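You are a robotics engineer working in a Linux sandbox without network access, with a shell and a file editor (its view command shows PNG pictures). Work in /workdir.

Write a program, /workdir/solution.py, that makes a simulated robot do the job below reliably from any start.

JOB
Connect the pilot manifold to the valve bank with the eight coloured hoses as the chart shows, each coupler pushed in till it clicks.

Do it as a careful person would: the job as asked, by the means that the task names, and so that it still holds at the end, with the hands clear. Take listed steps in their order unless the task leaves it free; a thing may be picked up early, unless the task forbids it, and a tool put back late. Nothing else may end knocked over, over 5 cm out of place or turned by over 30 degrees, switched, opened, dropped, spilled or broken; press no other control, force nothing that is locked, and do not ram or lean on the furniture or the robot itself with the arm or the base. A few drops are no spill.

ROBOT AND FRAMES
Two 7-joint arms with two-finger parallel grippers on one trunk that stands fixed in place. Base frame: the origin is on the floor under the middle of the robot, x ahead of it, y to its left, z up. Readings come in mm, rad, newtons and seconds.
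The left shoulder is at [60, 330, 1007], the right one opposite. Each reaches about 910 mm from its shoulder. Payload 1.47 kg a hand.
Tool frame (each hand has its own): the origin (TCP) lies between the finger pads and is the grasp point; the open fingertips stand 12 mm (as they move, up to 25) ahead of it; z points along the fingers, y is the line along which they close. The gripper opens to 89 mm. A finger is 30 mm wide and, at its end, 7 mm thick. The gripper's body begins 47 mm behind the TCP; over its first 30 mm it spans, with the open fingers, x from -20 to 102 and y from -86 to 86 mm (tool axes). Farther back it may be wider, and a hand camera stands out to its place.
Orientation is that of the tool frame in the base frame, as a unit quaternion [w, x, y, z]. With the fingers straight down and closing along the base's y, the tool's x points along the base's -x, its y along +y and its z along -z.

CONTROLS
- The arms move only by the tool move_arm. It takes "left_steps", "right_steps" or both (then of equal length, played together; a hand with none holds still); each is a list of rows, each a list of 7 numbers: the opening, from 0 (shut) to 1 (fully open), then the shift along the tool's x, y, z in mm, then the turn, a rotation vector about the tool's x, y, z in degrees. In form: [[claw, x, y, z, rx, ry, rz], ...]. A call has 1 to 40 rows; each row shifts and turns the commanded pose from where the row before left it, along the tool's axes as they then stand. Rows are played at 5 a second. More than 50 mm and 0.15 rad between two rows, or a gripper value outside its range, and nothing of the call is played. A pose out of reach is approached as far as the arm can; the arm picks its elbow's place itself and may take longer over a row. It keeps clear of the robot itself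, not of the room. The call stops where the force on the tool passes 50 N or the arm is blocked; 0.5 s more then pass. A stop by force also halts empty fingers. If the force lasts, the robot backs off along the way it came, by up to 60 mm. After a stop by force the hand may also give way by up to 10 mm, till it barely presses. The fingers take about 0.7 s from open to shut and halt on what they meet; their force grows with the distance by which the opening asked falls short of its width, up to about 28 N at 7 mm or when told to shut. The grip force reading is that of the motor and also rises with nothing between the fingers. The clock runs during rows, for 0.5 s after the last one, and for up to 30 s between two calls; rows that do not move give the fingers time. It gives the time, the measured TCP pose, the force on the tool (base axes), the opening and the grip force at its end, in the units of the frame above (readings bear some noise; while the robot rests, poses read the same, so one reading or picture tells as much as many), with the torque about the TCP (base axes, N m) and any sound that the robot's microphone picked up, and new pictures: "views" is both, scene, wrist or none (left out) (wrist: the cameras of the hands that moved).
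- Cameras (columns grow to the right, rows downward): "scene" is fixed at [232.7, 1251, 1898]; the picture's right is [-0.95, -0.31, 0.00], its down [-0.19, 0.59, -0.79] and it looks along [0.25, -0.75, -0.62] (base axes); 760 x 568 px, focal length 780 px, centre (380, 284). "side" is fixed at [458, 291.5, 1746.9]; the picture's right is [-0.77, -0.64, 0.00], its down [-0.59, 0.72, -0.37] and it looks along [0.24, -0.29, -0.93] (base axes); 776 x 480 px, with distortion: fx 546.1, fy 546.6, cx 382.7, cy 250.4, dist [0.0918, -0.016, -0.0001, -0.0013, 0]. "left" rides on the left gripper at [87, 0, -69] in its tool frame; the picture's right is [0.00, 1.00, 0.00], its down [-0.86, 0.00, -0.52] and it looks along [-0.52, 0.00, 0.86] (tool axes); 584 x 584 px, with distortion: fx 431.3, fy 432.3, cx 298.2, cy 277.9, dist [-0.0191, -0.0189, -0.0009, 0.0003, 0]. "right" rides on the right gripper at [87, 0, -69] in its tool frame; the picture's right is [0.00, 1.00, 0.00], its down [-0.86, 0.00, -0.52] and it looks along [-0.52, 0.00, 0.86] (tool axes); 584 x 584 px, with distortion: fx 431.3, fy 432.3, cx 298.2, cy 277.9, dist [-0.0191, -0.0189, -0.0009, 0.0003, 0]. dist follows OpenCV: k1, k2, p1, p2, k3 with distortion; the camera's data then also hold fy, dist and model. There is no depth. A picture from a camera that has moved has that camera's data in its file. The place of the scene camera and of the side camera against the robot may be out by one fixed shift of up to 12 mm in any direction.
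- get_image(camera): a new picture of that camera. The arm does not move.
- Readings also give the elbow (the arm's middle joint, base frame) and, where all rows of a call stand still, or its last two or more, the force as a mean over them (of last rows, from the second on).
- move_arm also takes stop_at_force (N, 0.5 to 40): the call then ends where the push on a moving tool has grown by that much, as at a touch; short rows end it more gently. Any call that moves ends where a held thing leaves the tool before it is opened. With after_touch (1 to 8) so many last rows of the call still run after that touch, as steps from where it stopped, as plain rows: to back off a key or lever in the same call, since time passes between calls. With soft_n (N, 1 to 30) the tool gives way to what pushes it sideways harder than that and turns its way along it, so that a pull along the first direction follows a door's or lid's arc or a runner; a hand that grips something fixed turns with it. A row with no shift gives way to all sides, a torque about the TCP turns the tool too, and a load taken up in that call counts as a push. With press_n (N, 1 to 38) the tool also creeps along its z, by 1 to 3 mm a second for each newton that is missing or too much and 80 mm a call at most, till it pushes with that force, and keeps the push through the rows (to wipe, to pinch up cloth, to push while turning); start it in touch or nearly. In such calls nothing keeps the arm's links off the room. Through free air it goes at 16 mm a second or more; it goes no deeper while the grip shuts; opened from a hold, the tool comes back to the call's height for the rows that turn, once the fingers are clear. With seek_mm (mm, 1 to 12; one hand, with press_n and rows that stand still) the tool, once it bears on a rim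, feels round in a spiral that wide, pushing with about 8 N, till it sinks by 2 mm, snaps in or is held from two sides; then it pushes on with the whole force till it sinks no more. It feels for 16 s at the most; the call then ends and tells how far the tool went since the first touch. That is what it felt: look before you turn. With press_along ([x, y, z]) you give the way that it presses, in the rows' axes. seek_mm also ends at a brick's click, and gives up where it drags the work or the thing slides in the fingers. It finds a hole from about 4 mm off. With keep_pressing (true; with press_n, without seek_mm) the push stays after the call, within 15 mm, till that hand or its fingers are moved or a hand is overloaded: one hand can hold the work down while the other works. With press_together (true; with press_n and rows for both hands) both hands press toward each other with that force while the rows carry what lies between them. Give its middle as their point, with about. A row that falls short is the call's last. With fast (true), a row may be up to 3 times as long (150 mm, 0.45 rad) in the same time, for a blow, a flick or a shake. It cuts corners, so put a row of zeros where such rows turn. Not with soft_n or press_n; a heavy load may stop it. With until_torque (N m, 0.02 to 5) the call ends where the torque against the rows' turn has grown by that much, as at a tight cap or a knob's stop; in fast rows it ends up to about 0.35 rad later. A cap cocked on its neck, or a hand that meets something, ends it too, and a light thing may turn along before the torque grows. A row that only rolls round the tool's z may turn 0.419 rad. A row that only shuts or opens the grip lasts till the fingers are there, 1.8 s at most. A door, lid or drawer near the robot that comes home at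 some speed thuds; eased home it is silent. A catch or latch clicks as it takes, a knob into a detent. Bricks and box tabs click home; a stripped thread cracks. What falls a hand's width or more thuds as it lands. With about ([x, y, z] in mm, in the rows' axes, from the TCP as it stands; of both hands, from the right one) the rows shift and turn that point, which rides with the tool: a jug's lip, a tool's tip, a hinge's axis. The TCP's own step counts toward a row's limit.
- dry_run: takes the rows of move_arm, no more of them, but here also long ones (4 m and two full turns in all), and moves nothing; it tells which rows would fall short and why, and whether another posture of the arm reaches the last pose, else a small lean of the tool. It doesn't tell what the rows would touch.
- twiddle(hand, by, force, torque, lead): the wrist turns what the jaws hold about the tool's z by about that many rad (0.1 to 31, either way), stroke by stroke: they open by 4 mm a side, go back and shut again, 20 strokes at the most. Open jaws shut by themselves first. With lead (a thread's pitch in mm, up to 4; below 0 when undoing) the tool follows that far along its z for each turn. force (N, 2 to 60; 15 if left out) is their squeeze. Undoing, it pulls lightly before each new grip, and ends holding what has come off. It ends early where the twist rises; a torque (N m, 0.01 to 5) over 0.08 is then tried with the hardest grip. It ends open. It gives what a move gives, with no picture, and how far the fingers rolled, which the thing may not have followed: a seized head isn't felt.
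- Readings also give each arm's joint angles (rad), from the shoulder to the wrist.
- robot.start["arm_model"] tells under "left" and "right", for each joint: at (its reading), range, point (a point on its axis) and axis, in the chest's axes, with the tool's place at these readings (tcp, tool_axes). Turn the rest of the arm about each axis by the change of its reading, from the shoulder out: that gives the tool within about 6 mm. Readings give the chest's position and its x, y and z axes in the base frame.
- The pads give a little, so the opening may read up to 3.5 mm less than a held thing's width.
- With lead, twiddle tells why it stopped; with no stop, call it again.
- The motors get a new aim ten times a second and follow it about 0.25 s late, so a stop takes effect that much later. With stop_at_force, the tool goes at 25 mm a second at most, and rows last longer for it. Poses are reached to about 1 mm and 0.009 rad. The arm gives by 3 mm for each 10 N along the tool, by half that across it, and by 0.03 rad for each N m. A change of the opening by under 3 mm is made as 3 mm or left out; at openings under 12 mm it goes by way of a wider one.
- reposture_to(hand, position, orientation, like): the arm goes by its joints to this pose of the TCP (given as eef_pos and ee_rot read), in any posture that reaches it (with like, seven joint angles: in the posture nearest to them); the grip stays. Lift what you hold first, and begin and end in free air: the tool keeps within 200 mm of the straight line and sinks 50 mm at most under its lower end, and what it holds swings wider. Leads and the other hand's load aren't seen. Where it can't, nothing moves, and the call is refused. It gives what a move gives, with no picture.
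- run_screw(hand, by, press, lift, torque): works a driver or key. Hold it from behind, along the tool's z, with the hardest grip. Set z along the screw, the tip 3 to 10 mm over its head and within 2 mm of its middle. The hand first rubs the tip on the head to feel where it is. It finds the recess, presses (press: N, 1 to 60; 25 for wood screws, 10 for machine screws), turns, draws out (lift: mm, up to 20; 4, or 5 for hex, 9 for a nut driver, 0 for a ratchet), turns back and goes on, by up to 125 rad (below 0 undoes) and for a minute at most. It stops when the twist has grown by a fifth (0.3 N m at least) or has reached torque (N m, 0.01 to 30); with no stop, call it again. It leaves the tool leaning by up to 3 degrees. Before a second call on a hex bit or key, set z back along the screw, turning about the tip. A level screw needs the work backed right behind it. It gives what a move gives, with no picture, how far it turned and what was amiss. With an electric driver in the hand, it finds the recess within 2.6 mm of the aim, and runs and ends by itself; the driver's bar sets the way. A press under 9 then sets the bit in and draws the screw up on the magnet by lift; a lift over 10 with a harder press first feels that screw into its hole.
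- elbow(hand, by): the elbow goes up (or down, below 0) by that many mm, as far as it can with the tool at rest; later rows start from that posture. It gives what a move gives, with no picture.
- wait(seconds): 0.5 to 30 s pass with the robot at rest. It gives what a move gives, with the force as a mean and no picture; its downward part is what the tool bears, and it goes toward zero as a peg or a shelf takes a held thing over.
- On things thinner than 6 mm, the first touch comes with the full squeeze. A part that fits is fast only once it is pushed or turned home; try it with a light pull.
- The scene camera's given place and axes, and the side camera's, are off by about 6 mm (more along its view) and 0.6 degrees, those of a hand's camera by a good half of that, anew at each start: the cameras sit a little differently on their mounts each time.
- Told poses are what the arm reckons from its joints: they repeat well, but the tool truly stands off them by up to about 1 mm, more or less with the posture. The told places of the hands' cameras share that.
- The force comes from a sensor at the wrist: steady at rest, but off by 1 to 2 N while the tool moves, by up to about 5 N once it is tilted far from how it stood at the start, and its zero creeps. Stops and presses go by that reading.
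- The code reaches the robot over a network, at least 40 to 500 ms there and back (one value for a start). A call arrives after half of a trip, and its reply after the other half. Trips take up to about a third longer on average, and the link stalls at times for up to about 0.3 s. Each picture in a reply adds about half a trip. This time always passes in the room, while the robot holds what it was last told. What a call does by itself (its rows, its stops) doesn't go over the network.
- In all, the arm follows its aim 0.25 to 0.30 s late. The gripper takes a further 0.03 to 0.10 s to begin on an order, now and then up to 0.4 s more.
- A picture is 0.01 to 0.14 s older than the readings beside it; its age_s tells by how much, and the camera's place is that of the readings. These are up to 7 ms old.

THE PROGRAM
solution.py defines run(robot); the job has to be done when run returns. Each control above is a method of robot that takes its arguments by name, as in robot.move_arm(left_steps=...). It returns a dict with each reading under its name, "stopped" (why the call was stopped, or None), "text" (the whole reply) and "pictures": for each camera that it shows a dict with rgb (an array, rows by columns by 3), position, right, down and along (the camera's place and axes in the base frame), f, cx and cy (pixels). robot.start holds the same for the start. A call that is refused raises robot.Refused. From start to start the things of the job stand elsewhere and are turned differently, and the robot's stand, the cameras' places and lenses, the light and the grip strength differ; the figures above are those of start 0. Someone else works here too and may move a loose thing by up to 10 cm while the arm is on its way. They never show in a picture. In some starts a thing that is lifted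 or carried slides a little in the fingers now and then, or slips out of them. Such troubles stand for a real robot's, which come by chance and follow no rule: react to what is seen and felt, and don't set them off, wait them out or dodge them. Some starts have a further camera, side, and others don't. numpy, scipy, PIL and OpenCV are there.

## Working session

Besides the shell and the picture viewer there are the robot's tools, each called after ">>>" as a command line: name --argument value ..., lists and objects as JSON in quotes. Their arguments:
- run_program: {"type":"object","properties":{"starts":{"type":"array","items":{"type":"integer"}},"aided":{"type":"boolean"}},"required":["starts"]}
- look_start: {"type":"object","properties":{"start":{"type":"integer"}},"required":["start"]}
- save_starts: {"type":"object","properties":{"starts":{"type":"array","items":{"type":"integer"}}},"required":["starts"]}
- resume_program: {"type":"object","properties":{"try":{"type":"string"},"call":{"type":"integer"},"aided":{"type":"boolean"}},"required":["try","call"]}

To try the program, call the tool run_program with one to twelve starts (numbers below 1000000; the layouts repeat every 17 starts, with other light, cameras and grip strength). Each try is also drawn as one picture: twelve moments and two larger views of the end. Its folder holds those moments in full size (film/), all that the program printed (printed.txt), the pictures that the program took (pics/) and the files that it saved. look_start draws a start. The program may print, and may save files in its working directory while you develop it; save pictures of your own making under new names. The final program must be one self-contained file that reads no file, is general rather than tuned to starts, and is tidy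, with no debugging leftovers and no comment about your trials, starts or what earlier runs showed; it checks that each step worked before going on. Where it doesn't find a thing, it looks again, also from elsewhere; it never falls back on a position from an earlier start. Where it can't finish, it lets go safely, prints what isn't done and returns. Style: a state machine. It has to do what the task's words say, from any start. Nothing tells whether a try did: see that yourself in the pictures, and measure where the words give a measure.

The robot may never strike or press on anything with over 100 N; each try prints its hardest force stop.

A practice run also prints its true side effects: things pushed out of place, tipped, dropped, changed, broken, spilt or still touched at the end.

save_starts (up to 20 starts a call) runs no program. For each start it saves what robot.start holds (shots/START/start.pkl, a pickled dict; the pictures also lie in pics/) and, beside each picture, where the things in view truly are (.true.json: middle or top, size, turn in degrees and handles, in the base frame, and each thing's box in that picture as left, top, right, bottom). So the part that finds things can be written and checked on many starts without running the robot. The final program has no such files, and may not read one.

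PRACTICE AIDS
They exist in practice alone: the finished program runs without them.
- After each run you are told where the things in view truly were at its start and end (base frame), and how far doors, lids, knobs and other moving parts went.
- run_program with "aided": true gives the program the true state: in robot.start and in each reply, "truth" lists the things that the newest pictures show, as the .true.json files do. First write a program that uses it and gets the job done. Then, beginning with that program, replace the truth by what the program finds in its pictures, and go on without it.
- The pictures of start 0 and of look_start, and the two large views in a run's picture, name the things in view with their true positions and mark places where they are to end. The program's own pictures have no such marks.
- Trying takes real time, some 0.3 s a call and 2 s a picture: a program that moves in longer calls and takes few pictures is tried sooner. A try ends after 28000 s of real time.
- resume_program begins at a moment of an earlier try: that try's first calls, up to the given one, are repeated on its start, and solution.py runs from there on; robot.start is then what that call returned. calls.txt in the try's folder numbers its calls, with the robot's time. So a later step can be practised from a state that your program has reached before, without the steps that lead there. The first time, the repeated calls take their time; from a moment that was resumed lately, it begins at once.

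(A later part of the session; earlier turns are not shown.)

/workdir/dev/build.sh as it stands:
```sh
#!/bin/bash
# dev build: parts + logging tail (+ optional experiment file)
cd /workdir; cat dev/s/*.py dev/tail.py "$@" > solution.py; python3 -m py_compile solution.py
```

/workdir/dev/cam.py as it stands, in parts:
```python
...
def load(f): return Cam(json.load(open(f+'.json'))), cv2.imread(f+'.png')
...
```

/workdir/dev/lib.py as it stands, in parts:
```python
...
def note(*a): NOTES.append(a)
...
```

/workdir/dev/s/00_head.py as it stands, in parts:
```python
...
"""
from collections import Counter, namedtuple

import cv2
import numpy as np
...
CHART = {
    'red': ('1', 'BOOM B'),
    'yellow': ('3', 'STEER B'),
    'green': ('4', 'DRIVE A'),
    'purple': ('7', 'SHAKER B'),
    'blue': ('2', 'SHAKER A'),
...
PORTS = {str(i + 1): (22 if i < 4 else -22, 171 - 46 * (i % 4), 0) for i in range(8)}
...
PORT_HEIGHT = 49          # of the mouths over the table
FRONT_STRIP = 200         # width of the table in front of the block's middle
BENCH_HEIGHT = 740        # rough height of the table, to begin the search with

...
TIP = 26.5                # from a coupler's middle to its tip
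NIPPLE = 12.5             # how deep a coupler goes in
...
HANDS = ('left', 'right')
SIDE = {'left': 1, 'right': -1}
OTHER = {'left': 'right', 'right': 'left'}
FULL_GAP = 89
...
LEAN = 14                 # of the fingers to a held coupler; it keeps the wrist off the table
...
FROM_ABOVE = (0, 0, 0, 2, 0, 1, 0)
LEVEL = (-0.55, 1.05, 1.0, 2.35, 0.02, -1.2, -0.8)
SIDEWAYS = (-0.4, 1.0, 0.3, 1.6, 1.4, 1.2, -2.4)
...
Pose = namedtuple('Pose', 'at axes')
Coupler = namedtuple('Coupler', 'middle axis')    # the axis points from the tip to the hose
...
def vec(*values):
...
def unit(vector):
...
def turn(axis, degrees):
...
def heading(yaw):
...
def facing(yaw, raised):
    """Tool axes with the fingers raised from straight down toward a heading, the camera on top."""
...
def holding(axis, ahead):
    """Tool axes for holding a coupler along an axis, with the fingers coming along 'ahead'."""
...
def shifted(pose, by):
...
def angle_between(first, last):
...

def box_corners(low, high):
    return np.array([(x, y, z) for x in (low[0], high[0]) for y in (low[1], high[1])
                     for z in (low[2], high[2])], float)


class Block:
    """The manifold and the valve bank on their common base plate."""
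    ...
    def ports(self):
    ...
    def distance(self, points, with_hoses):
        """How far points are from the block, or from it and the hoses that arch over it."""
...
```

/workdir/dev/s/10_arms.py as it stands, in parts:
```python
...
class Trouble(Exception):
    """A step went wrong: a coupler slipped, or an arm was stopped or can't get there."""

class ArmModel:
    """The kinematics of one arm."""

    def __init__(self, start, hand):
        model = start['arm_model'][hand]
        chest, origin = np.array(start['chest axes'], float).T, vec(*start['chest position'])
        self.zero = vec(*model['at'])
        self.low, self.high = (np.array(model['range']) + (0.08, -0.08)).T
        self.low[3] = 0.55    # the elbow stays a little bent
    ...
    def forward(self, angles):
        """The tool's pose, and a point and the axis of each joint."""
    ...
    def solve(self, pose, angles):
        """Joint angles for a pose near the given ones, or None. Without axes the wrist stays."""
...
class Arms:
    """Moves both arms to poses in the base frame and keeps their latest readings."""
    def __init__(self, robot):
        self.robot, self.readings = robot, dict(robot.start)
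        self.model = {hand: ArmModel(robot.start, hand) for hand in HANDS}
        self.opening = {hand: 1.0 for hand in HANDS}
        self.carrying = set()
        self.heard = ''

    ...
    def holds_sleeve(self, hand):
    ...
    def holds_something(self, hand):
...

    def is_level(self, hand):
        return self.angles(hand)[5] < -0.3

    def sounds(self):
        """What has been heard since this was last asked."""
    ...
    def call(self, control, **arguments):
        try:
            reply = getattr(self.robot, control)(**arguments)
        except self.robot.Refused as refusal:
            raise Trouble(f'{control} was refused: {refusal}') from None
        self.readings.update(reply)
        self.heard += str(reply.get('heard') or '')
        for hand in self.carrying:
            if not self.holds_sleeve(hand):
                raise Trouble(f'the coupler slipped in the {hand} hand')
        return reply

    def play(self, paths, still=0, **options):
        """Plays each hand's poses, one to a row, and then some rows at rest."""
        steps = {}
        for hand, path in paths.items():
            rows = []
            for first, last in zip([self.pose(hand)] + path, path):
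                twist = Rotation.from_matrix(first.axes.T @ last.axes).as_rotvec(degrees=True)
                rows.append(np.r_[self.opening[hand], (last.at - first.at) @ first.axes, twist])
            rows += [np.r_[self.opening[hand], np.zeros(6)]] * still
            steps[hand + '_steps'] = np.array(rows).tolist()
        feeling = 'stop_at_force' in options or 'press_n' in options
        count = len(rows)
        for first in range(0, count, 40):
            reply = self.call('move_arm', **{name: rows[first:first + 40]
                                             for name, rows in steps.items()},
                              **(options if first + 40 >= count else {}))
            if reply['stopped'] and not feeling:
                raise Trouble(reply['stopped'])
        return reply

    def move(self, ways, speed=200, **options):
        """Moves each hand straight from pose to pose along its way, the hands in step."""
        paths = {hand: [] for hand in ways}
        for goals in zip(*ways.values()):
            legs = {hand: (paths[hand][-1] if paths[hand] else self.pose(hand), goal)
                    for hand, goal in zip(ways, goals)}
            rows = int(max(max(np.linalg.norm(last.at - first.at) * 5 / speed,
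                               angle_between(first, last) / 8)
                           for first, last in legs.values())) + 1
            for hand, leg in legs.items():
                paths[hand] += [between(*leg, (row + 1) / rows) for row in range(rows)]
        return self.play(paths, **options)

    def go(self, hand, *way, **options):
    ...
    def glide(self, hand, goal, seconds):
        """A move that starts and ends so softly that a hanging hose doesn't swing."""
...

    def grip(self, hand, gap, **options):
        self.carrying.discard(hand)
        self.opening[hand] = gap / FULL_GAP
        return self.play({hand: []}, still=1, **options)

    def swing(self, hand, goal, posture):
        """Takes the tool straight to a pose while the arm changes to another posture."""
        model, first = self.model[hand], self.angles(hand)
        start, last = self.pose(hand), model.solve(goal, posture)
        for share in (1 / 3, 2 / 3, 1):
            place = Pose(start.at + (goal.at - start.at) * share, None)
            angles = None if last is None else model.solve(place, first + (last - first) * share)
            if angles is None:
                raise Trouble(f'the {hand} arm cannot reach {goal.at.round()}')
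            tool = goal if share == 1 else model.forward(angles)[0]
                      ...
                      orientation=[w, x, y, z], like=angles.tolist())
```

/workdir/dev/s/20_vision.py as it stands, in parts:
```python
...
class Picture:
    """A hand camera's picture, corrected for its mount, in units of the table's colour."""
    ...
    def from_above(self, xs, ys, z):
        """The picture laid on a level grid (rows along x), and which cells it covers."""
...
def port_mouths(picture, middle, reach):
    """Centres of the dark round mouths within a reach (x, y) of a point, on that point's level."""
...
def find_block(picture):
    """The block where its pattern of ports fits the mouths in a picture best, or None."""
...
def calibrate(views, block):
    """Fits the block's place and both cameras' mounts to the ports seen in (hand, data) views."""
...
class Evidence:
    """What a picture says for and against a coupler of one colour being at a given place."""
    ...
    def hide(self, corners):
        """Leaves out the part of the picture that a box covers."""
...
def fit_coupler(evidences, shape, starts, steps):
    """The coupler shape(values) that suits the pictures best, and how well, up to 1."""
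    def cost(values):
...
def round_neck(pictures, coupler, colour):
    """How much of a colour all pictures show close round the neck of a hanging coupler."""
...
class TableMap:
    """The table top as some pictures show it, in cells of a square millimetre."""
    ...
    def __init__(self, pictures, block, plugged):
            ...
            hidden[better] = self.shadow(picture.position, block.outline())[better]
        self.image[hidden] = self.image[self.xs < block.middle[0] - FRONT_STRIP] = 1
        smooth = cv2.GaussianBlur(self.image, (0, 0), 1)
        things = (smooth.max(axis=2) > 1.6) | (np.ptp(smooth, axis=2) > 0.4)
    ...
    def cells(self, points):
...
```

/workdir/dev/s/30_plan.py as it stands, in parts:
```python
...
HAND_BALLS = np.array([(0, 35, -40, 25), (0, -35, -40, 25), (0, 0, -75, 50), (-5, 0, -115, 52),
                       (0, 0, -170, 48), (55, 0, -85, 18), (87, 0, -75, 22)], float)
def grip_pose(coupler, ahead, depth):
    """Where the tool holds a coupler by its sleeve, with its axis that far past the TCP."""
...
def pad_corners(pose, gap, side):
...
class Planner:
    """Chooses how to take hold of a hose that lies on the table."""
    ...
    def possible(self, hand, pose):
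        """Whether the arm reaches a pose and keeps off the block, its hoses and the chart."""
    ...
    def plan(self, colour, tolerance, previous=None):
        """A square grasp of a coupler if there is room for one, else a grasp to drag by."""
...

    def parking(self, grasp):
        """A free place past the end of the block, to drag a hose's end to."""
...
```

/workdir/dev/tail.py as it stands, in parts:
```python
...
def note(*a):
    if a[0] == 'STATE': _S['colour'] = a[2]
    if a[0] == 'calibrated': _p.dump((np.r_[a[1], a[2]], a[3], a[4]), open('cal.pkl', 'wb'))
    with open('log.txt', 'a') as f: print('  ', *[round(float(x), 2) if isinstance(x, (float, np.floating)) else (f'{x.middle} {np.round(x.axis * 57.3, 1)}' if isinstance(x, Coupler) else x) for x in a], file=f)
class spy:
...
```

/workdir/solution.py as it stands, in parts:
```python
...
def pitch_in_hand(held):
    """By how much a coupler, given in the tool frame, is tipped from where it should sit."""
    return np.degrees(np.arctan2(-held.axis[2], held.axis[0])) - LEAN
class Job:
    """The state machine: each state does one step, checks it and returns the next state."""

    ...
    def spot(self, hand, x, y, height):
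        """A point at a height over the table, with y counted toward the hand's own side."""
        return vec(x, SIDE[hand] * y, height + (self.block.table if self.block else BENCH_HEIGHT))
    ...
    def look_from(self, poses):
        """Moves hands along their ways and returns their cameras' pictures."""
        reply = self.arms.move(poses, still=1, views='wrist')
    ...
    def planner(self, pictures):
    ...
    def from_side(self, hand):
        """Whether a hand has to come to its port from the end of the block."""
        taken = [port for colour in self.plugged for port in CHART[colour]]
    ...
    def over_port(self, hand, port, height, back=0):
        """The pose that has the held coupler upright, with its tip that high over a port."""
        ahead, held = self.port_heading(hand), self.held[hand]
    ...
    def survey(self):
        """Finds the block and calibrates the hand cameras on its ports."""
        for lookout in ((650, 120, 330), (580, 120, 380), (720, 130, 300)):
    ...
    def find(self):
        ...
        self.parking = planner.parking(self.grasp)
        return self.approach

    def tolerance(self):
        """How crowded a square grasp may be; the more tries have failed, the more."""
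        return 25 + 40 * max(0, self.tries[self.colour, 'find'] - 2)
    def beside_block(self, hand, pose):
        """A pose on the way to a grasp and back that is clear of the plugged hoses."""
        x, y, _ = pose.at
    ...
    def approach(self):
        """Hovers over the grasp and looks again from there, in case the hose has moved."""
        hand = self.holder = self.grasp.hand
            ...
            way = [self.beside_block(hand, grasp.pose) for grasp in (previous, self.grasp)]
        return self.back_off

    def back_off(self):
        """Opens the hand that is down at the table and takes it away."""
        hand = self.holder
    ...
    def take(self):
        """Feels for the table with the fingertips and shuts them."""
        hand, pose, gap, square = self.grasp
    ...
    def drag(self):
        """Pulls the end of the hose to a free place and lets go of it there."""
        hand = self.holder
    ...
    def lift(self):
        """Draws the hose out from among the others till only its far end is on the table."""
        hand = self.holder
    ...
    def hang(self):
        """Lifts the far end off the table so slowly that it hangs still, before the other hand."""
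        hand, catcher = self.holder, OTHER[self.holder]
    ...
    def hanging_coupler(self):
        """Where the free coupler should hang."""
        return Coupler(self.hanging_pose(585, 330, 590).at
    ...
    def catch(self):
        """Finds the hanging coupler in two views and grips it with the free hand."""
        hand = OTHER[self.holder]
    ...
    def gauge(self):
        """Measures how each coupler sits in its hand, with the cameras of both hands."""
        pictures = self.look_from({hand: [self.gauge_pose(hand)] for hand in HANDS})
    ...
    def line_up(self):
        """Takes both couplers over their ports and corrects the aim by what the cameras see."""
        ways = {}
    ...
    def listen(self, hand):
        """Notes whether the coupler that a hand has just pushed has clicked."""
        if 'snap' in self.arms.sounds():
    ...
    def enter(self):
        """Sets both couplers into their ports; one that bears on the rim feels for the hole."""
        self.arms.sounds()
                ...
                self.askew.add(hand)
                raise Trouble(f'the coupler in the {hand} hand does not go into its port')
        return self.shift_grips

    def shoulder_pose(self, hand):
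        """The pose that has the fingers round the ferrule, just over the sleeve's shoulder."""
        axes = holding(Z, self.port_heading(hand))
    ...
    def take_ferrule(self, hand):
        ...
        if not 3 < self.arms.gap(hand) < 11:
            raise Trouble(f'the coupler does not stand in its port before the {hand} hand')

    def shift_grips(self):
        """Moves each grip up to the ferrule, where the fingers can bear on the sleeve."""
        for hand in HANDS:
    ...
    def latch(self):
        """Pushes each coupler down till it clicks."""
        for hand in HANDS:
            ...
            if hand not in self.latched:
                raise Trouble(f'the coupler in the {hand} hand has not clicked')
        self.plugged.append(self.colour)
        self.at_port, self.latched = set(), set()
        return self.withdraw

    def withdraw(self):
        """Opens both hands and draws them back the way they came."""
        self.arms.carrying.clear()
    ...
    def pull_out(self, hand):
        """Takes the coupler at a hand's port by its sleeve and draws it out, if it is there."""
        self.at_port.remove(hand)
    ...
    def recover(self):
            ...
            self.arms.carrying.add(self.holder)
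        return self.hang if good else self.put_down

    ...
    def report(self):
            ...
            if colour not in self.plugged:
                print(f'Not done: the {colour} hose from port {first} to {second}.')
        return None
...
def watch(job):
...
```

```bash
cd /workdir && cp -r dev/s tmp/s016 && python3 - <<'E'
p='dev/s/10_arms.py'; s=open(p).read()
s=s.replace("        self.carrying = set()\n","")
s=s.replace('''    def is_level(self, hand):
        return self.angles(hand)[5] < -0.3

''','')
s=s.replace('''        for hand in self.carrying:
            if not self.holds_sleeve(hand):
                raise Trouble(f'the coupler slipped in the {hand} hand')
        return reply
''','''        if reply.get('stopped') and not feels(arguments):
            raise Trouble(reply['stopped'])
        return reply
''')
s=s.replace('''        feeling = 'stop_at_force' in options or 'press_n' in options
''','')
s=s.replace('''            if reply['stopped'] and not feeling:
                raise Trouble(reply['stopped'])
''','')
s=s.replace('''        return self.play(paths, **options)
''','''        reply = self.play(paths, **options)
        for hand, path in paths.items():
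            off = np.linalg.norm(self.pose(hand).at - path[-1].at), angle_between(self.pose(hand), path[-1])  # DEV
            if not feels(options) and (off[0] > 6 or off[1] > 4): note('OFF', hand, *off)  # DEV
            if not feels(options) and not alike(self.pose(hand), path[-1], 20, 12):
                raise Trouble(f'the {hand} hand does not get to {path[-1].at.round()}')
        return reply
''')
s=s.replace('''    def grip(self, hand, gap, **options):
        self.carrying.discard(hand)
        self.opening[hand] = gap / FULL_GAP
        return self.play({hand: []}, still=1, **options)
''','''    def grip(self, hand, gap):
        self.opening[hand] = gap / FULL_GAP
        self.play({hand: []}, still=1)
''')
i=s.index("    def swing(self")
s=s[:i]+'''    def take_posture(self, hand, goal, posture):
        """If the arm is far from a posture, changes to it while the tool goes straight to a pose."""
        model, first = self.model[hand], self.angles(hand)
        start, last = self.pose(hand), model.solve(goal, posture)
        if last is None:
            raise Trouble(f'the {hand} arm cannot reach {goal.at.round()}')
        if all(np.abs(last - first) < (1.1,) * 6 + (2.4,)):
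            return
        for share in (1 / 3, 2 / 3):
            place = Pose(start.at + (goal.at - start.at) * share, None)
            angles = model.solve(place, first + (last - first) * share)
            if angles is not None:
                with suppress(Refusal):
                    self.reposture(hand, model.forward(angles)[0], angles)
        self.reposture(hand, goal, last)

    def reposture(self, hand, pose, angles):
        x, y, z, w = Rotation.from_matrix(pose.axes).as_quat().tolist()
        self.call('reposture_to', hand=hand, position=pose.at.tolist(), orientation=[w, x, y, z],
                  like=angles.tolist())

'''
s=s.replace("raise Trouble(f'{control} was refused: {refusal}') from None","raise Refusal(f'{control} was refused: {refusal}') from None")
s=s.replace('''class ArmModel:''','''class Refusal(Trouble):
    """The robot has not taken an order."""


def feels(options):
    """Whether a move is one that is meant to end at a touch."""
    return 'stop_at_force' in options or 'press_n' in options


class ArmModel:''')
open(p,'w').write(s)
p='dev/s/00_head.py'; s=open(p).read()
s=s.replace("from collections import Counter, namedtuple\n","from collections import Counter, namedtuple\nfrom contextlib import suppress\n")
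s=s.replace('''def box_corners(''','''def alike(first, last, distance, angle):
    return np.linalg.norm(last.at - first.at) < distance and angle_between(first, last) < angle


def box_corners(''')
s=s.replace("FRONT_STRIP = 200         # width of the table in front of the block's middle\n","TABLE_REACH = (200, 615)  # from the block's middle to the table's front edge and to its ends\n")
open(p,'w').write(s)
p='dev/s/20_vision.py'; s=open(p).read()
s=s.replace("""        self.image[hidden] = self.image[self.xs < block.middle[0] - FRONT_STRIP] = 1
""","""        self.image[hidden] = self.image[self.xs < block.middle[0] - TABLE_REACH[0]] = 1
        self.image[:, np.abs(self.ys - block.middle[1]) > TABLE_REACH[1]] = 1
""")
open(p,'w').write(s)
p='dev/s/30_plan.py'; s=open(p).read()
i=s.index("    def parking(self")
s=s[:i]+'''    def freest_first(self, spots):
        return sorted(spots, key=lambda at: -min(self.free_distance[self.map.cells(at)], 70))

    def parking(self, grasp):
        """A free place past the end of the block, to drag a hose's end to."""
        spots = [vec(x, SIDE[grasp.hand] * y, grasp.pose.at[2])
                 for y in (470, 510, 430) for x in (700, 660, 620)]
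        return next((spot for spot in self.freest_first(spots)
                     if self.possible(grasp.hand, Pose(spot, grasp.pose.axes))), spots[2])


'''
open(p,'w').write(s)
E
cat > dev/s/40_job.py <<'E'
# ----------------------------------------------------------------------------------- the job

LOOKOUTS = ((620, 300, 390), (560, 200, 380), (700, 380, 340))    # x, y to the side, height
CATCH_YAW = 50
HANG_DROP = (22, -57, -472)    # from the holding TCP to the middle of the hanging coupler

# How often a step may be tried for one hose.
LIMITS = {'find': 9, 'lift': 9, 'clear': 3, 'steady': 2, 'enter': 1, 'trouble': 20}

# The state to go on with when a state meets with trouble.
AFTER_TROUBLE = {
    'survey': 'survey', 'find': 'find', 'back_off': 'find',
    'approach': 'back_off', 'take': 'back_off', 'drag': 'back_off', 'put_down': 'back_off',
    'lift': 'start_over', 'hang': 'start_over', 'catch': 'start_over', 'steady': 'start_over',
    'start_over': 'start_over',
    'bring': 'bring', 'hand_back': 'bring', 'turn_level': 'turn_level', 'turn_up': 'turn_level',
    'gauge': 'retreat', 'line_up': 'retreat', 'enter': 'retreat', 'shift_grips': 'retreat',
    'latch': 'retreat', 'retreat': 'retreat',
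    'withdraw': 'withdraw', 'let_go': 'report', 'inspect': 'report',
}


def pitch_in_hand(held):
    """By how much a coupler, given in the tool frame, is tipped from where it should sit."""
    return np.degrees(np.arctan2(-held.axis[2], held.axis[0])) - LEAN


class Job:
    """The state machine: each state does one step, checks it and returns the next state."""

    def __init__(self, robot):
        self.arms = Arms(robot)
        self.block = self.planner = self.grasp = self.holder = self.hanging = None
        self.mounts = {hand: np.zeros(6) for hand in HANDS}
        self.grey = {hand: 1 for hand in HANDS}
        self.waiting, self.plugged, self.tries = list(CHART), [], Counter()
        self.colour = None     # the hose in hand: the first waiting one, or one that is in its way
        self.held, self.mouths = {}, {}
        self.at_port, self.latched, self.askew = set(), set(), set()

    def run(self):
        state = self.survey
        while state:
            note('STATE', state.__name__, self.colour)  # DEV
            try:
                state = state()
            except Trouble as trouble:
                note('TROUBLE', trouble)  # DEV
                print(f'{self.colour}, {state.__name__}: {trouble}')
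                following = AFTER_TROUBLE[state.__name__]
                if following != 'report' and not self.may_try('trouble'):
                    following = 'let_go'
                state = getattr(self, following)

    def may_try(self, step):
        self.tries[step] += 1
        return self.tries[step] <= LIMITS[step]

    def check_grips(self, *hands):
        for hand in hands:
            if not self.arms.holds_sleeve(hand):
                raise Trouble(f'the coupler has slipped in the {hand} hand')

    # Pictures

    def look_from(self, ways):
        """Moves hands along their ways and returns their cameras' pictures."""
        pictures = self.arms.move(ways, still=1, views='wrist')['pictures']
        return {hand: Picture(pictures[hand], self.mounts[hand], self.grey[hand]) for hand in ways}

    def look_down(self, x, y, height):
        poses = {hand: Pose(self.spot(hand, x, y, height), facing(0, 31)) for hand in HANDS}
        for hand in HANDS:
            self.arms.opening[hand] = 1.0
            self.arms.take_posture(hand, poses[hand], FROM_ABOVE)
        return self.look_from({hand: [poses[hand]] for hand in HANDS})

    def planner_from(self, pictures):
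        table_map = TableMap(list(pictures.values()), self.block, self.plugged)
        return Planner(self.arms.model, self.block, table_map, bool(self.plugged))

    # Places

    def spot(self, hand, x, y, height):
        """A point at a height over the table, with y counted toward the hand's own side."""
        return vec(x, SIDE[hand] * y, height + (self.block.table if self.block else BENCH_HEIGHT))

    def beside_block(self, hand, pose):
        """A pose on the way to a grasp and back that is clear of the plugged hoses."""
        x, y, _ = pose.at
        return Pose(self.spot(hand, min(x, 660), max(SIDE[hand] * y, 380), 190), pose.axes)

    def hanging_pose(self, x=585, y=330, height=590):
        side = SIDE[self.holder]
        return Pose(self.spot(self.holder, x, y, height), holding(-side * Y - 0.4 * Z, X - 0.6 * Z))

    def hanging_coupler(self):
        """Where the free coupler should hang."""
        return Coupler(self.hanging_pose().at + HANG_DROP * vec(1, SIDE[self.holder], 1), Z)

    def waiting_pose(self, hand):
        return Pose(self.spot(hand, 540, 150, 180), facing(-SIDE[hand] * 35, 90 - LEAN))

    def catch_pose(self, coupler, back=0, aside=0):
        ahead = heading(SIDE[self.holder] * CATCH_YAW)
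        return shifted(grip_pose(coupler, ahead, 17.5), aside * np.cross(Z, ahead) - back * ahead)

    def high_pose(self):
        """The holder's pose halfway between letting the hose hang and holding it level."""
        side = SIDE[self.holder]
        return Pose(self.spot(self.holder, 570, 140, 430), holding(0.3 * Z - side * Y, X - 0.6 * Z))

    def gauge_pose(self, hand):
        return Pose(self.spot(hand, 540, 65, 160), facing(-SIDE[hand] * CATCH_YAW, 90 - LEAN))

    def port(self, hand):
        return self.block.place(PORTS[CHART[self.colour][HANDS.index(hand)]])

    def from_side(self, hand):
        """Whether a hand has to come to its port from the end of the block."""
        taken = [port for colour in self.plugged for port in CHART[colour]]
        return CHART[self.colour][HANDS.index(hand)] == 'DRIVE B' and 'DRIVE A' in taken

    def port_heading(self, hand):
        yaw = 78 if self.from_side(hand) else -20 if hand == 'left' else 15
        return heading(self.block.yaw + yaw)

    def over_port(self, hand, port, height, back=0):
        """The pose that has the held coupler upright, with its tip that high over a port."""
        ahead, held = self.port_heading(hand), self.held[hand]
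        axes = holding(Z, ahead) @ turn(Y, -max(pitch_in_hand(held), -3))
        return Pose(port + height * Z - back * ahead - axes @ (held.middle - TIP * held.axis), axes)

    def way_in(self, hand):
        """From the front of the block to over a port, between the hoses that are plugged."""
        near = self.over_port(hand, self.port(hand), 32, 90)
        front = Pose(vec(min(near.at[0], 580), *near.at[1:]), near.axes)
        return [front, near, self.over_port(hand, self.port(hand), 32)]

    def shoulder_pose(self, hand):
        """The pose that has the fingers round the ferrule, just over the sleeve's shoulder."""
        axes = holding(Z, self.port_heading(hand))
        return Pose(self.port(hand) + 36 * Z - axes @ (-15, 0, 13), axes)

    # States: taking a hose off the table

    def survey(self):
        """Finds the block and calibrates the hand cameras on its ports."""
        for lookout in ((650, 120, 330), (580, 120, 380), (720, 130, 300)):
            pictures = self.look_down(*lookout)
            self.block = find_block(pictures['left']) or find_block(pictures['right'])
            if self.block:
                break
        else:
            return self.report
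        for hand, picture in pictures.items():
            image, seen = Picture(picture.data).from_above(
                np.arange(560, 900, 4), np.arange(-400, 400, 4), self.block.table)
            self.grey[hand] = np.median(image[seen], axis=0)
        views = [(hand, picture.data) for hand, picture in pictures.items()]
        for x, y, z, yaw, raised in ((-20, 115, 130, 0, 25), (-22, 190, 90, -60, 10),
                                     (-90, 130, 110, -20, 75), (-42, 110, 60, -15, 75)):
            ways = {hand: [Pose(self.block.place((x, SIDE[hand] * y, z)),
                                facing(self.block.yaw + SIDE[hand] * yaw, raised))]
                    for hand in HANDS}
            for hand in HANDS if raised > 60 else ():
                self.arms.take_posture(hand, ways[hand][0], LEVEL)
            views += [(hand, picture.data) for hand, picture in self.look_from(ways).items()]
        self.block, self.mounts = calibrate(views, self.block)
        note('calibrated', self.block.middle, self.block.yaw, self.mounts, self.grey)  # DEV
        self.arms.move({hand: [Pose(self.spot(hand, 560, 280, 210), facing(0, 75))]
                        for hand in HANDS})
        return self.next_hose

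    def next_hose(self):
        if not self.waiting:
            return self.inspect
        self.colour = self.waiting[0]
        self.tries.clear()
        return self.find

    def give_up(self):
        """Leaves the hose that can't be taken where it lies."""
        self.tries['find'] = 0
        if self.colour != self.waiting[0]:
            self.colour = self.waiting[0]
            return self.find
        self.waiting.pop(0)
        return self.next_hose

    def tolerance(self):
        """How crowded a square grasp may be; the more tries have failed, the more."""
        return 25 + 40 * max(0, self.tries['find'] - 2)

    def find(self):
        """Looks down on the table, from another place if need be, for a way to take the hose."""
        if not self.may_try('find') or self.tries['lift'] >= LIMITS['lift']:
            return self.give_up
        for lookout in LOOKOUTS:
            self.planner = self.planner_from(self.look_down(*lookout))
            self.grasp = self.planner.plan(self.colour, self.tolerance())
            if self.grasp:
                self.holder = self.grasp.hand
                return self.approach
        self.tries['find'] += 2
        return self.find

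    def approach(self):
        """Hovers over the grasp and looks again from there, in case the hose has moved."""
        hand, way = self.holder, [self.beside_block(self.holder, self.grasp.pose)]
        for _ in range(3):
            previous = self.grasp
            self.arms.opening[hand] = previous.gap / FULL_GAP
            pictures = self.look_from({hand: way + [shifted(previous.pose, 50 * Z)]})
            self.grasp = self.planner_from(pictures).plan(self.colour, self.tolerance() + 25,
                                                          previous)
            if not (self.grasp and self.grasp.hand == hand
                    and alike(self.grasp.pose, previous.pose, 300, 90)):
                break
            if alike(self.grasp.pose, previous.pose, 20, 25):
                return self.take
            way = [self.beside_block(hand, grasp.pose) for grasp in (previous, self.grasp)]
        return self.back_off

    def back_off(self):
        """Opens the hand that is down at the table and takes it away."""
        hand = self.holder
        self.arms.grip(hand, 40)
        pose = self.arms.pose(hand)
        if pose.at[2] < self.block.table + 150:
            self.arms.go(hand, shifted(pose, 45 * Z), self.beside_block(hand, pose))
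        return self.find

    def take(self):
        """Feels for the table with the fingertips and shuts them."""
        hand, pose, gap, square = self.grasp
        self.arms.opening[hand] = gap / FULL_GAP
        self.arms.go(hand, shifted(pose, 30 * Z), shifted(pose, 6 * Z), speed=100)
        self.arms.go(hand, shifted(pose, -8 * Z), stop_at_force=4)
        if gap > 40:    # the fingers reach farther as they shut
            self.arms.go(hand, shifted(self.arms.pose(hand), -pose.axes[2, 2] * (gap - 40) / 6 * Z))
        self.arms.grip(hand, 0)
        note('took', self.arms.pose(hand).at - pose.at, self.arms.gap(hand))  # DEV
        if square and self.arms.holds_sleeve(hand):
            return self.lift
        return self.drag if self.arms.holds_something(hand) else self.back_off

    def drag(self):
        """Pulls the end of the hose to a free place and lets go of it there."""
        pose = self.arms.pose(self.holder)
        parking = Pose(vec(*self.planner.parking(self.grasp)[:2], pose.at[2] + 3), pose.axes)
        self.arms.go(self.holder, shifted(pose, 30 * Z), shifted(parking, 30 * Z), parking,
                     speed=130)
        return self.back_off

    def lift(self):
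        """Draws the hose out from among the others till only its far end is on the table."""
        hand, side, pose = self.holder, SIDE[self.holder], self.arms.pose(self.holder)
        self.tries['lift'] += 1
        self.tries['find'] = self.tries['steady'] = 0
        self.askew.clear()
        clear, out = pose.at + 25 * Z, self.spot(hand, 660, 510, 120)
        half_turned = (np.degrees(np.arctan2(pose.axes[1, 0], pose.axes[0, 0])) - 90 * side) / 2
        self.arms.go(hand, Pose(clear, pose.axes),
                     Pose((clear + out) / 2, holding(heading(half_turned), -Z)),
                     Pose(out, holding(-side * Y, -Z)),
                     Pose(self.spot(hand, 640, 490, 340), holding(-side * Y, 0.6 * X - Z)),
                     self.hanging_pose(620, 470, 476), speed=150)
        self.check_grips(hand)
        return self.hang if self.colour == self.waiting[0] else self.start_over

    def start_over(self):
        """Takes the free hand away, so that the holder can lay the hose down."""
        catcher = OTHER[self.holder]
        self.arms.grip(catcher, FULL_GAP)
        pose = self.arms.pose(catcher)
        if pose.at[2] < self.block.table + 170:
            self.arms.go(catcher, shifted(pose, -70 * pose.axes[:, 2]), self.waiting_pose(catcher))
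        if self.arms.holds_something(self.holder):
            return self.put_down
        self.colour = self.waiting[0]
        return self.back_off

    def put_down(self):
        """Lays the hose out in a bow past the end of the block, its far end first."""
        hand, side = self.holder, SIDE[self.holder]
        end = self.planner.freest_first([self.spot(hand, x, y, 34)
                                         for x, y in ((580, 500), (590, 420), (640, 560))])[0]
        self.colour = self.in_the_way or self.waiting[0]
        self.in_the_way = None
        self.arms.go(hand, self.hanging_pose(620, 470, 540), self.hanging_pose(790, 420, 520),
                     self.hanging_pose(790, 420, 470),
                     Pose(self.spot(hand, 770, 520, 300), holding(-side * Y, 0.6 * X - Z)),
                     Pose(self.spot(hand, 680, 540, 140), holding(X - side * Y, -Z)),
                     Pose(end, holding(X, -Z)), speed=130)
        return self.back_off

    # States: getting a coupler into each hand

    def hang(self):
        """Lifts the far end off the table so slowly that it hangs still, before the other hand."""
        hand, catcher = self.holder, OTHER[self.holder]
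        self.arms.opening[catcher] = 1.0
        self.arms.take_posture(catcher, self.waiting_pose(catcher), LEVEL)
        self.arms.go(catcher, self.waiting_pose(catcher),
                     self.catch_pose(self.hanging_coupler(), 90))
        self.arms.go(hand, self.hanging_pose(620, 470, 488), speed=20)
        self.arms.go(hand, self.hanging_pose(620, 470, 511), speed=3)
        self.arms.glide(hand, self.hanging_pose(), 4.4)
        self.check_grips(hand)
        return self.catch

    def catch(self):
        """Finds the hanging coupler in two views and grips it with the free hand."""
        hand, expected = OTHER[self.holder], self.hanging_coupler()
        pictures = [self.look_from({hand: [pose]})[hand] for pose in (
            shifted(self.catch_pose(expected, 70, 22), -15 * Z),
            shifted(self.catch_pose(expected, 30, -22), 5 * Z))]
        coupler, quality = fit_coupler(
            [Evidence(picture, self.colour) for picture in pictures],
            lambda v: Coupler(expected.middle + v[:3], unit(vec(v[3], v[4], 57.3))),
            [(x, y, 0, 0, 0) for x in range(-54, 55, 6) for y in range(-54, 55, 6)], (3,) * 5)
        note('hanging', coupler, quality)  # DEV
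        if quality < 0.3:
            return self.steady if self.may_try('steady') else self.start_over
        if np.linalg.norm((coupler.middle - expected.middle)[:2]) > 15:
            for colour in self.waiting[1:]:
                note('neck', colour, round_neck(pictures, coupler, colour))  # DEV
                if round_neck(pictures, coupler, colour) > 15 and self.may_try('clear'):
                    self.in_the_way = colour
                    raise Trouble(f'the {colour} hose is wound round it')
        self.arms.go(hand, self.catch_pose(coupler, 25), self.catch_pose(coupler), speed=80)
        self.arms.grip(hand, 0)
        if self.arms.holds_sleeve(hand):
            return self.bring
        self.arms.grip(hand, FULL_GAP)
        return self.steady if self.may_try('steady') else self.start_over

    def steady(self):
        """Stops the free coupler's swinging by leaning a finger on it."""
        hand, coupler = OTHER[self.holder], self.hanging_coupler()
        self.arms.go(hand, self.catch_pose(coupler, 30), self.catch_pose(coupler, -28), speed=80)
        self.arms.go(hand, self.catch_pose(coupler, -28, 62), speed=30, still=12)
        self.arms.go(hand, self.catch_pose(coupler, -28, 16), speed=6)
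        self.arms.go(hand, self.catch_pose(coupler, -28), self.catch_pose(coupler, 50), speed=80)
        self.check_grips(self.holder)
        return self.catch

    def bring(self):
        """Brings both couplers in front of the block, the holder's one high over the other."""
        catcher = OTHER[self.holder]
        self.arms.move({self.holder: [self.high_pose()], catcher: [self.gauge_pose(catcher)]},
                       speed=150)
        return self.turn_level

    def turn_level(self):
        """Brings the holder's coupler down and upright too, so that the hose arches over both."""
        self.arms.take_posture(self.holder, self.waiting_pose(self.holder), LEVEL)
        return self.gauge

    def measure_grip(self, hand, pictures):
        """How a coupler sits in a hand, in the tool frame, and whether it can be plugged so."""
        pose, evidences = self.arms.pose(hand), []
        for camera, picture in pictures.items():
            evidences.append(Evidence(picture, self.colour, shaded=camera == hand))
            for side in (1, -1):
                if side * (picture.position - pose.at) @ pose.axes[:, 1] > -20:
                    evidences[-1].hide(pad_corners(pose, self.arms.gap(hand), side))
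        coupler, quality = fit_coupler(
            evidences,
            lambda v: Coupler(pose.at + pose.axes @ (v[0], 0, v[1]),
                              pose.axes @ turn(Y, LEAN + v[2]) @ X),
            [(x, z, 0) for x in range(-18, 7, 4) for z in range(5, 30, 3)], (2, 2, 4))
        held = Coupler((coupler.middle - pose.at) @ pose.axes, coupler.axis @ pose.axes)
        note('held', hand, held.middle, pitch_in_hand(held), quality, 'world', coupler.middle)  # DEV
        return held, (quality > 0 and -8 < pitch_in_hand(held) < 12
                      and -18 < held.middle[0] < -1 and 6 < held.middle[2] < 30)

    def gauge(self):
        """Measures how each coupler sits in its hand, with the cameras of both hands."""
        pictures = self.look_from({hand: [self.gauge_pose(hand)] for hand in HANDS})
        for hand in HANDS:
            fit = self.arms.holds_sleeve(hand)
            if fit:
                self.held[hand], fit = self.measure_grip(hand, pictures)
            if not fit:
                self.askew.add(hand)
        if not self.askew:
            return self.line_up
        self.holder = max(HANDS, key=lambda hand: (
            self.arms.holds_something(hand), hand not in self.askew, self.arms.gap(hand)))
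        return self.turn_up if self.arms.holds_something(self.holder) else self.find

    def turn_up(self):
        """Raises the hand with the better grip, to let the hose hang from it once more."""
        self.arms.go(self.holder, self.waiting_pose(self.holder))
        self.arms.take_posture(self.holder, self.high_pose(), FROM_ABOVE)
        return self.hand_back

    def hand_back(self):
        """Lets go of the other coupler where it would hang, to grip it afresh."""
        catcher = OTHER[self.holder]
        self.arms.move({self.holder: [self.hanging_pose()],
                        catcher: [self.catch_pose(self.hanging_coupler())]}, speed=150)
        self.arms.grip(catcher, FULL_GAP)
        self.tries['steady'] = self.tries['enter'] = 0
        self.askew.discard(catcher)
        return self.steady if not self.askew and self.may_try('lift') else self.start_over

    # States: plugging the couplers in

    def line_up(self):
        """Takes both couplers over their ports and corrects the aim by what the cameras see."""
        for hand in filter(self.from_side, HANDS):
            self.arms.take_posture(hand, self.way_in(hand)[0], SIDEWAYS)
        pictures = self.look_from({hand: self.way_in(hand) for hand in HANDS})
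        for hand in HANDS:
            port = self.port(hand)
            self.mouths[hand] = next((mouth for mouth in port_mouths(pictures[hand], port, (20, 20))
                                      if np.linalg.norm(mouth - port) < 5), port)
            note('port', hand, self.mouths[hand] - port)  # DEV
        self.arms.move({hand: [self.over_port(hand, self.mouths[hand], 4)] for hand in HANDS},
                       speed=60,
                       views='wrist',  # DEV
                       )
        self.check_grips(*HANDS)
        return self.enter

    def listen(self, hand):
        """Notes whether the coupler that a hand has just pushed has clicked."""
        if 'snap' in self.arms.sounds():
            self.latched.add(hand)

    def enter(self):
        """Sets both couplers into their ports; one that bears on the rim feels for the hole."""
        self.arms.sounds()
        for hand in HANDS:
            home = self.over_port(hand, self.mouths[hand], 1.5 - NIPPLE)
            self.arms.go(hand, home, stop_at_force=5)
            note('entered', hand, self.arms.pose(hand).at - home.at)  # DEV
            if self.arms.pose(hand).at[2] > home.at[2] + 5:
                self.arms.play({hand: []}, still=2, press_n=10, seek_mm=5,
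                               press_along=(-Z @ home.axes).tolist())
                note('sought', hand, self.arms.pose(hand).at - home.at)  # DEV
            self.listen(hand)
            self.at_port.add(hand)
            if not (abs(self.arms.pose(hand).at[2] - home.at[2]) < 5 or hand in self.latched):
                if not self.may_try('enter'):
                    self.askew.add(hand)
                raise Trouble(f'the coupler in the {hand} hand does not go into its port')
            self.check_grips(*HANDS)
        return self.shift_grips

    def take_ferrule(self, hand):
        self.arms.grip(hand, 26)
        self.arms.go(hand, self.shoulder_pose(hand), speed=100)
        self.arms.grip(hand, 0)
        if not 3 < self.arms.gap(hand) < 11:
            raise Trouble(f'the coupler does not stand in its port before the {hand} hand')

    def shift_grips(self):
        """Moves each grip up to the ferrule, where the fingers can bear on the sleeve."""
        for hand in HANDS:
            if hand not in self.latched:
                self.take_ferrule(hand)
        return self.latch

    def latch(self):
        """Pushes each coupler down till it clicks."""
        for hand in HANDS:
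            for again in (False, True):
                if hand in self.latched:
                    break
                if again:
                    self.take_ferrule(hand)
                self.arms.go(hand, shifted(self.shoulder_pose(hand), -50 * Z), stop_at_force=40)
                self.listen(hand)
            if hand not in self.latched:
                raise Trouble(f'the coupler in the {hand} hand has not clicked')
        self.plugged.append(self.waiting.pop(0))
        self.at_port, self.latched = set(), set()
        return self.withdraw

    def withdraw(self):
        """Opens both hands and draws them back the way they came."""
        self.arms.opening = {hand: 26 / FULL_GAP for hand in HANDS}
        self.arms.play({hand: [] for hand in HANDS}, still=2)
        self.arms.move({hand: [shifted(self.shoulder_pose(hand), 2 * Z)] for hand in HANDS})
        ways = {}
        for hand in HANDS:
            pose = self.arms.pose(hand)
            ways[hand] = [shifted(pose, -100 * pose.axes[:, 2]),
                          Pose(self.spot(hand, 560, 340, 210), pose.axes)]
        self.arms.move(ways, speed=150,
                       views='scene',  # DEV
                       )
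        return self.next_hose

    def pull_out(self, hand):
        """Takes the coupler at a hand's port by its sleeve and draws it out, if it is there."""
        self.at_port.remove(hand)
        if not self.arms.holds_sleeve(hand):
            self.arms.grip(hand, 30)
            standing = Coupler(self.port(hand) + (TIP - NIPPLE + 1) * Z, Z)
            self.arms.go(hand, self.shoulder_pose(hand), speed=100)
            self.arms.go(hand, grip_pose(standing, self.port_heading(hand), 16), stop_at_force=8)
            self.arms.grip(hand, 0)
        self.arms.go(hand, shifted(self.arms.pose(hand), 45 * Z), stop_at_force=40)

    def retreat(self):
        """Takes both couplers back from the ports, to gauge the grips again."""
        for hand in sorted(self.at_port):
            self.pull_out(hand)
        self.latched.clear()
        for hand in HANDS:
            at = self.arms.pose(hand).at
            if at[0] > 585:
                way = self.way_in(hand)
                nearest = np.argmin([np.linalg.norm(pose.at - at) for pose in way])
                self.arms.go(hand, *way[nearest::-1], speed=100)
        for hand in HANDS:
            self.arms.take_posture(hand, self.waiting_pose(hand), LEVEL)
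        return self.gauge

    # States: the end

    def let_go(self):
        """Lowers whatever the hands still hold, opens them and lifts them clear."""
        for hand in HANDS:
            with suppress(Trouble):
                pose = self.arms.pose(hand)
                if self.arms.holds_something(hand) and pose.at[2] > self.block.table + 130:
                    self.arms.go(hand, Pose(vec(*pose.at[:2], self.block.table + 130), pose.axes),
                                 stop_at_force=5)
            with suppress(Trouble):
                self.arms.grip(hand, 34)
                pose = self.arms.pose(hand)
                self.arms.go(hand, shifted(pose, -100 * pose.axes[:, 2]), stop_at_force=15)
        return self.inspect if self.block else self.report

    def inspect(self):
        """Takes the hands away from the block and looks for ports that are still open."""
        for picture in self.look_down(*LOOKOUTS[0]).values():
            for mouth in port_mouths(picture, self.block.middle, (60, 220)):
                self.plugged = [colour for colour in self.plugged if all(
                    np.linalg.norm(self.block.place(PORTS[port]) - mouth) > 5
                    for port in CHART[colour])]
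        return self.report

    def report(self):
        for colour, (first, second) in CHART.items():
            if colour not in self.plugged:
                print(f'Not done: the {colour} hose from port {first} to {second}.')
        if len(self.plugged) == len(CHART):
            print('All eight hoses are connected.')
        return None


def run(robot):
    robot = spy(robot)  # DEV
    Job(robot).run()
E
sed -i 's/self.block = self.planner = self.grasp = self.holder = self.hanging = None/self.block = self.planner = self.grasp = self.holder = self.in_the_way = None/' dev/s/40_job.py
cat > /tmp/t6.py <<'E'
import sys; sys.path.insert(0,'/workdir/dev')
from lib import *
st=pickle.load(open('shots/0/start.pkl','rb'))
class R: start=st
j=Job(R); j.block=Block(702,0,789,0); M=j.arms.model
for A in HANDS:
    j.holder=A; B=OTHER[A]; s=SIDE[A]; q=FROM_ABOVE
    for p in [j.hanging_pose(620, 470, 540), j.hanging_pose(790, 420, 520),j.hanging_pose(790, 420, 470),Pose(j.spot(A, 770, 520, 300), holding(-s * Y, 0.6 * X - Z)),Pose(j.spot(A, 680, 540, 140), holding(X - s * Y, -Z)),Pose(j.spot(A,580,500,34), holding(X, -Z)),Pose(j.spot(A,640,560,34), holding(X, -Z))]:
        r=M[A].solve(p,q); print(A,p.at,r); q=q if r is None else r
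    print('high',M[A].solve(j.high_pose(),FROM_ABOVE),'wait',M[A].solve(j.waiting_pose(A),LEVEL),'gauge',M[A].solve(j.gauge_pose(A),LEVEL))
    for b,a in ((-28,0),(-28,62),(-28,-62)):
        p=j.catch_pose(j.hanging_coupler(),b,a); print(B,p.at,M[B].solve(p,LEVEL),j.block.distance(p.at+HAND_BALLS[:,:3]@p.axes.T,True)-HAND_BALLS[:,3])
E
python3 /tmp/t6.py
```

```text
left [ 620.  470. 1280.] [ 0.01 -0.28 -0.24  2.01 -0.92  0.3  -1.18]
left [ 790.  420. 1260.] [ 0.02  0.29 -0.13  1.41 -0.87  0.39 -1.11]
left [ 790.  420. 1210.] [ 0.06  0.29 -0.21  1.52 -1.05  0.3  -0.9 ]
left [ 770.  520. 1040.] [-0.29  0.5   0.07  1.38 -0.24  0.69 -1.6 ]
left [680. 540. 880.] [-0.2   0.87 -0.09  1.   -0.15  1.39 -1.02]
left [580. 500. 774.] [-0.15  0.68 -0.17  1.63  0.04  1.07 -0.32]
left [640. 560. 774.] [-0.25  0.96 -0.17  1.13  0.06  1.28 -0.38]
high [ 0.15 -0.31  0.27  2.17 -0.86  0.52 -0.22] wait [-0.9   0.85  1.1   2.71 -0.29 -1.04 -0.74] gauge [-0.77  1.    1.05  2.55 -0.47 -0.84 -0.77]
right [614.08 281.44 868.73] [ 0.4   1.39  0.96  1.27  0.12 -0.65 -1.05] [ 28.44  98.44  44.8   63.42 100.94  75.56  67.4 ]
right [566.59 321.29 868.73] [ 0.53  1.4   0.96  1.22  0.22 -0.71 -1.1 ] [ 90.44 160.44 104.26 115.73 148.44 135.51 129.01]
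right [661.58 241.59 868.73] [ 0.28  1.4   0.97  1.28  0.01 -0.56 -1.  ] [-25.    36.44  -7.8   15.92  53.45  21.88   7.5 ]
right [ 620. -470. 1280.] [ 0.01 -0.28 -0.24  2.01 -0.92  0.3  -1.18]
right [ 790. -420. 1260.] [ 0.02  0.29 -0.13  1.41 -0.87  0.39 -1.11]
right [ 790. -420. 1210.] [ 0.06  0.29 -0.21  1.52 -1.05  0.3  -0.9 ]
right [ 770. -520. 1040.] [-0.29  0.5   0.07  1.38 -0.24  0.69 -1.6 ]
right [ 680. -540.  880.] [-0.2   0.87 -0.09  1.   -0.15  1.39 -1.02]
right [ 580. -500.  774.] [-0.15  0.68 -0.17  1.63  0.04  1.07 -0.32]
right [ 640. -560.  774.] [-0.25  0.96 -0.17  1.13  0.06  1.28 -0.38]
high [ 0.15 -0.31  0.27  2.17 -0.86  0.52 -0.22] wait [-0.9   0.85  1.1   2.71 -0.29 -1.04 -0.74] gauge [-0.77  1.    1.05  2.55 -0.47 -0.84 -0.77]
left [ 614.08 -281.44  868.73] [ 0.4   1.39  0.96  1.28  0.12 -0.65 -1.05] [ 98.44  28.44  44.8   63.42 100.94  75.56  67.4 ]
left [ 661.58 -241.59  868.73] [ 0.28  1.4   0.97  1.28  0.01 -0.56 -1.  ] [ 36.44 -25.    -7.8   15.92  53.45  21.88   7.5 ]
left [ 566.59 -321.29  868.73] [ 0.53  1.4   0.96  1.22  0.22 -0.71 -1.1 ] [160.44  90.44 104.26 115.73 148.44 135.51 129.01]
```

```bash
cd /workdir && python3 - <<'E'
p='dev/s/40_job.py'; s=open(p).read()
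s=s.replace("self.block = self.planner = self.grasp = self.holder = self.in_the_way = None","self.block = self.planner = self.grasp = self.holder = None")
s=s.replace('''        ahead = heading(SIDE[self.holder] * CATCH_YAW)
        return shifted(grip_pose(coupler, ahead, 17.5), aside * np.cross(Z, ahead) - back * ahead)
''','''        """The pose that grips a hanging coupler, or one back from it and aside from the block."""
        ahead, outward = (heading(SIDE[self.holder] * yaw) for yaw in (CATCH_YAW, CATCH_YAW + 90))
        return shifted(grip_pose(coupler, ahead, 17.5), aside * outward - back * ahead)
''')
s=s.replace('''        return self.hang if self.colour == self.waiting[0] else self.start_over
''','''        if self.colour == self.waiting[0]:
            return self.hang
        self.colour = self.waiting[0]
        return self.put_down
''')
s=s.replace('''        if self.arms.holds_something(self.holder):
            return self.put_down
        self.colour = self.waiting[0]
        return self.back_off
''','''        return self.put_down if self.arms.holds_something(self.holder) else self.back_off
''')
s=s.replace('''        self.colour = self.in_the_way or self.waiting[0]
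        self.in_the_way = None
''','')
s=s.replace('''                    self.in_the_way = colour
                    raise Trouble(f'the {colour} hose is wound round it')
''','''                    self.colour = colour
                    raise Trouble('this hose is wound round the one in hand')
''')
open(p,'w').write(s)
E
cat > dev/inject.py <<'E'


class Faulty(Job):
    done = set()
    def once(s, colour, tag):
        if s.colour == colour and (colour, tag) not in s.done:
            s.done.add((colour, tag)); note('INJECT', colour, tag); return True
    def drop(s, hand):
        s.arms.grip(hand, 30); s.arms.call('wait', seconds=1); s.arms.grip(hand, 0)
    def catch(s):
        if s.once('red', 'shake'):
            p = s.hanging_pose(); s.arms.go(s.holder, shifted(p, vec(14, 8, 0)), speed=60, still=2); s.arms.go(s.holder, p, speed=60); watch(s)
        if s.once('orange', 'drop'):
            s.drop(s.holder); raise Trouble('injected')
        return Job.catch(s)
    def gauge(s):
        if s.once('red', 'askew'): s.askew.add(s.holder)
        if s.once('green', 'askew'): s.askew.update(HANDS)
        return Job.gauge(s)
    def turn_level(s):
        if s.once('blue', 'drop'): s.drop(s.holder)
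        return Job.turn_level(s)
    def enter(s):
        if s.once('white', 'drop'): s.drop('right'); raise Trouble('injected')
        return Job.enter(s)
    def shift_grips(s):
        if s.once('yellow', 'retreat'): raise Trouble('injected')
        return Job.shift_grips(s)
    def latch(s):
        if s.once('teal', 'retreat'): raise Trouble('injected')
        if s.once('purple', 'retreat'):
            s.arms.go('left', shifted(s.shoulder_pose('left'), -50 * Z), stop_at_force=40); s.drop('right'); raise Trouble('injected')
        return Job.latch(s)

def run(robot):
    global print
    _print = print
    def print(*a, **k):
        if k or 'injected' not in a[0]: _print(*a, **k)
    Faulty(spy(robot)).run()
E
sed -i 's/^def run(robot):\n    global print//' dev/inject.py; python3 - <<'E'
p='/workdir/dev/inject.py'; s=open(p).read()
s=s[:s.index('def run(robot):')]+'def run(robot):\n    Faulty(spy(robot)).run()\n'
open(p,'w').write(s)
E
dev/build.sh dev/inject.py && python3 -m pyflakes solution.py 2>/dev/null | head
```

```text
(no output)
```

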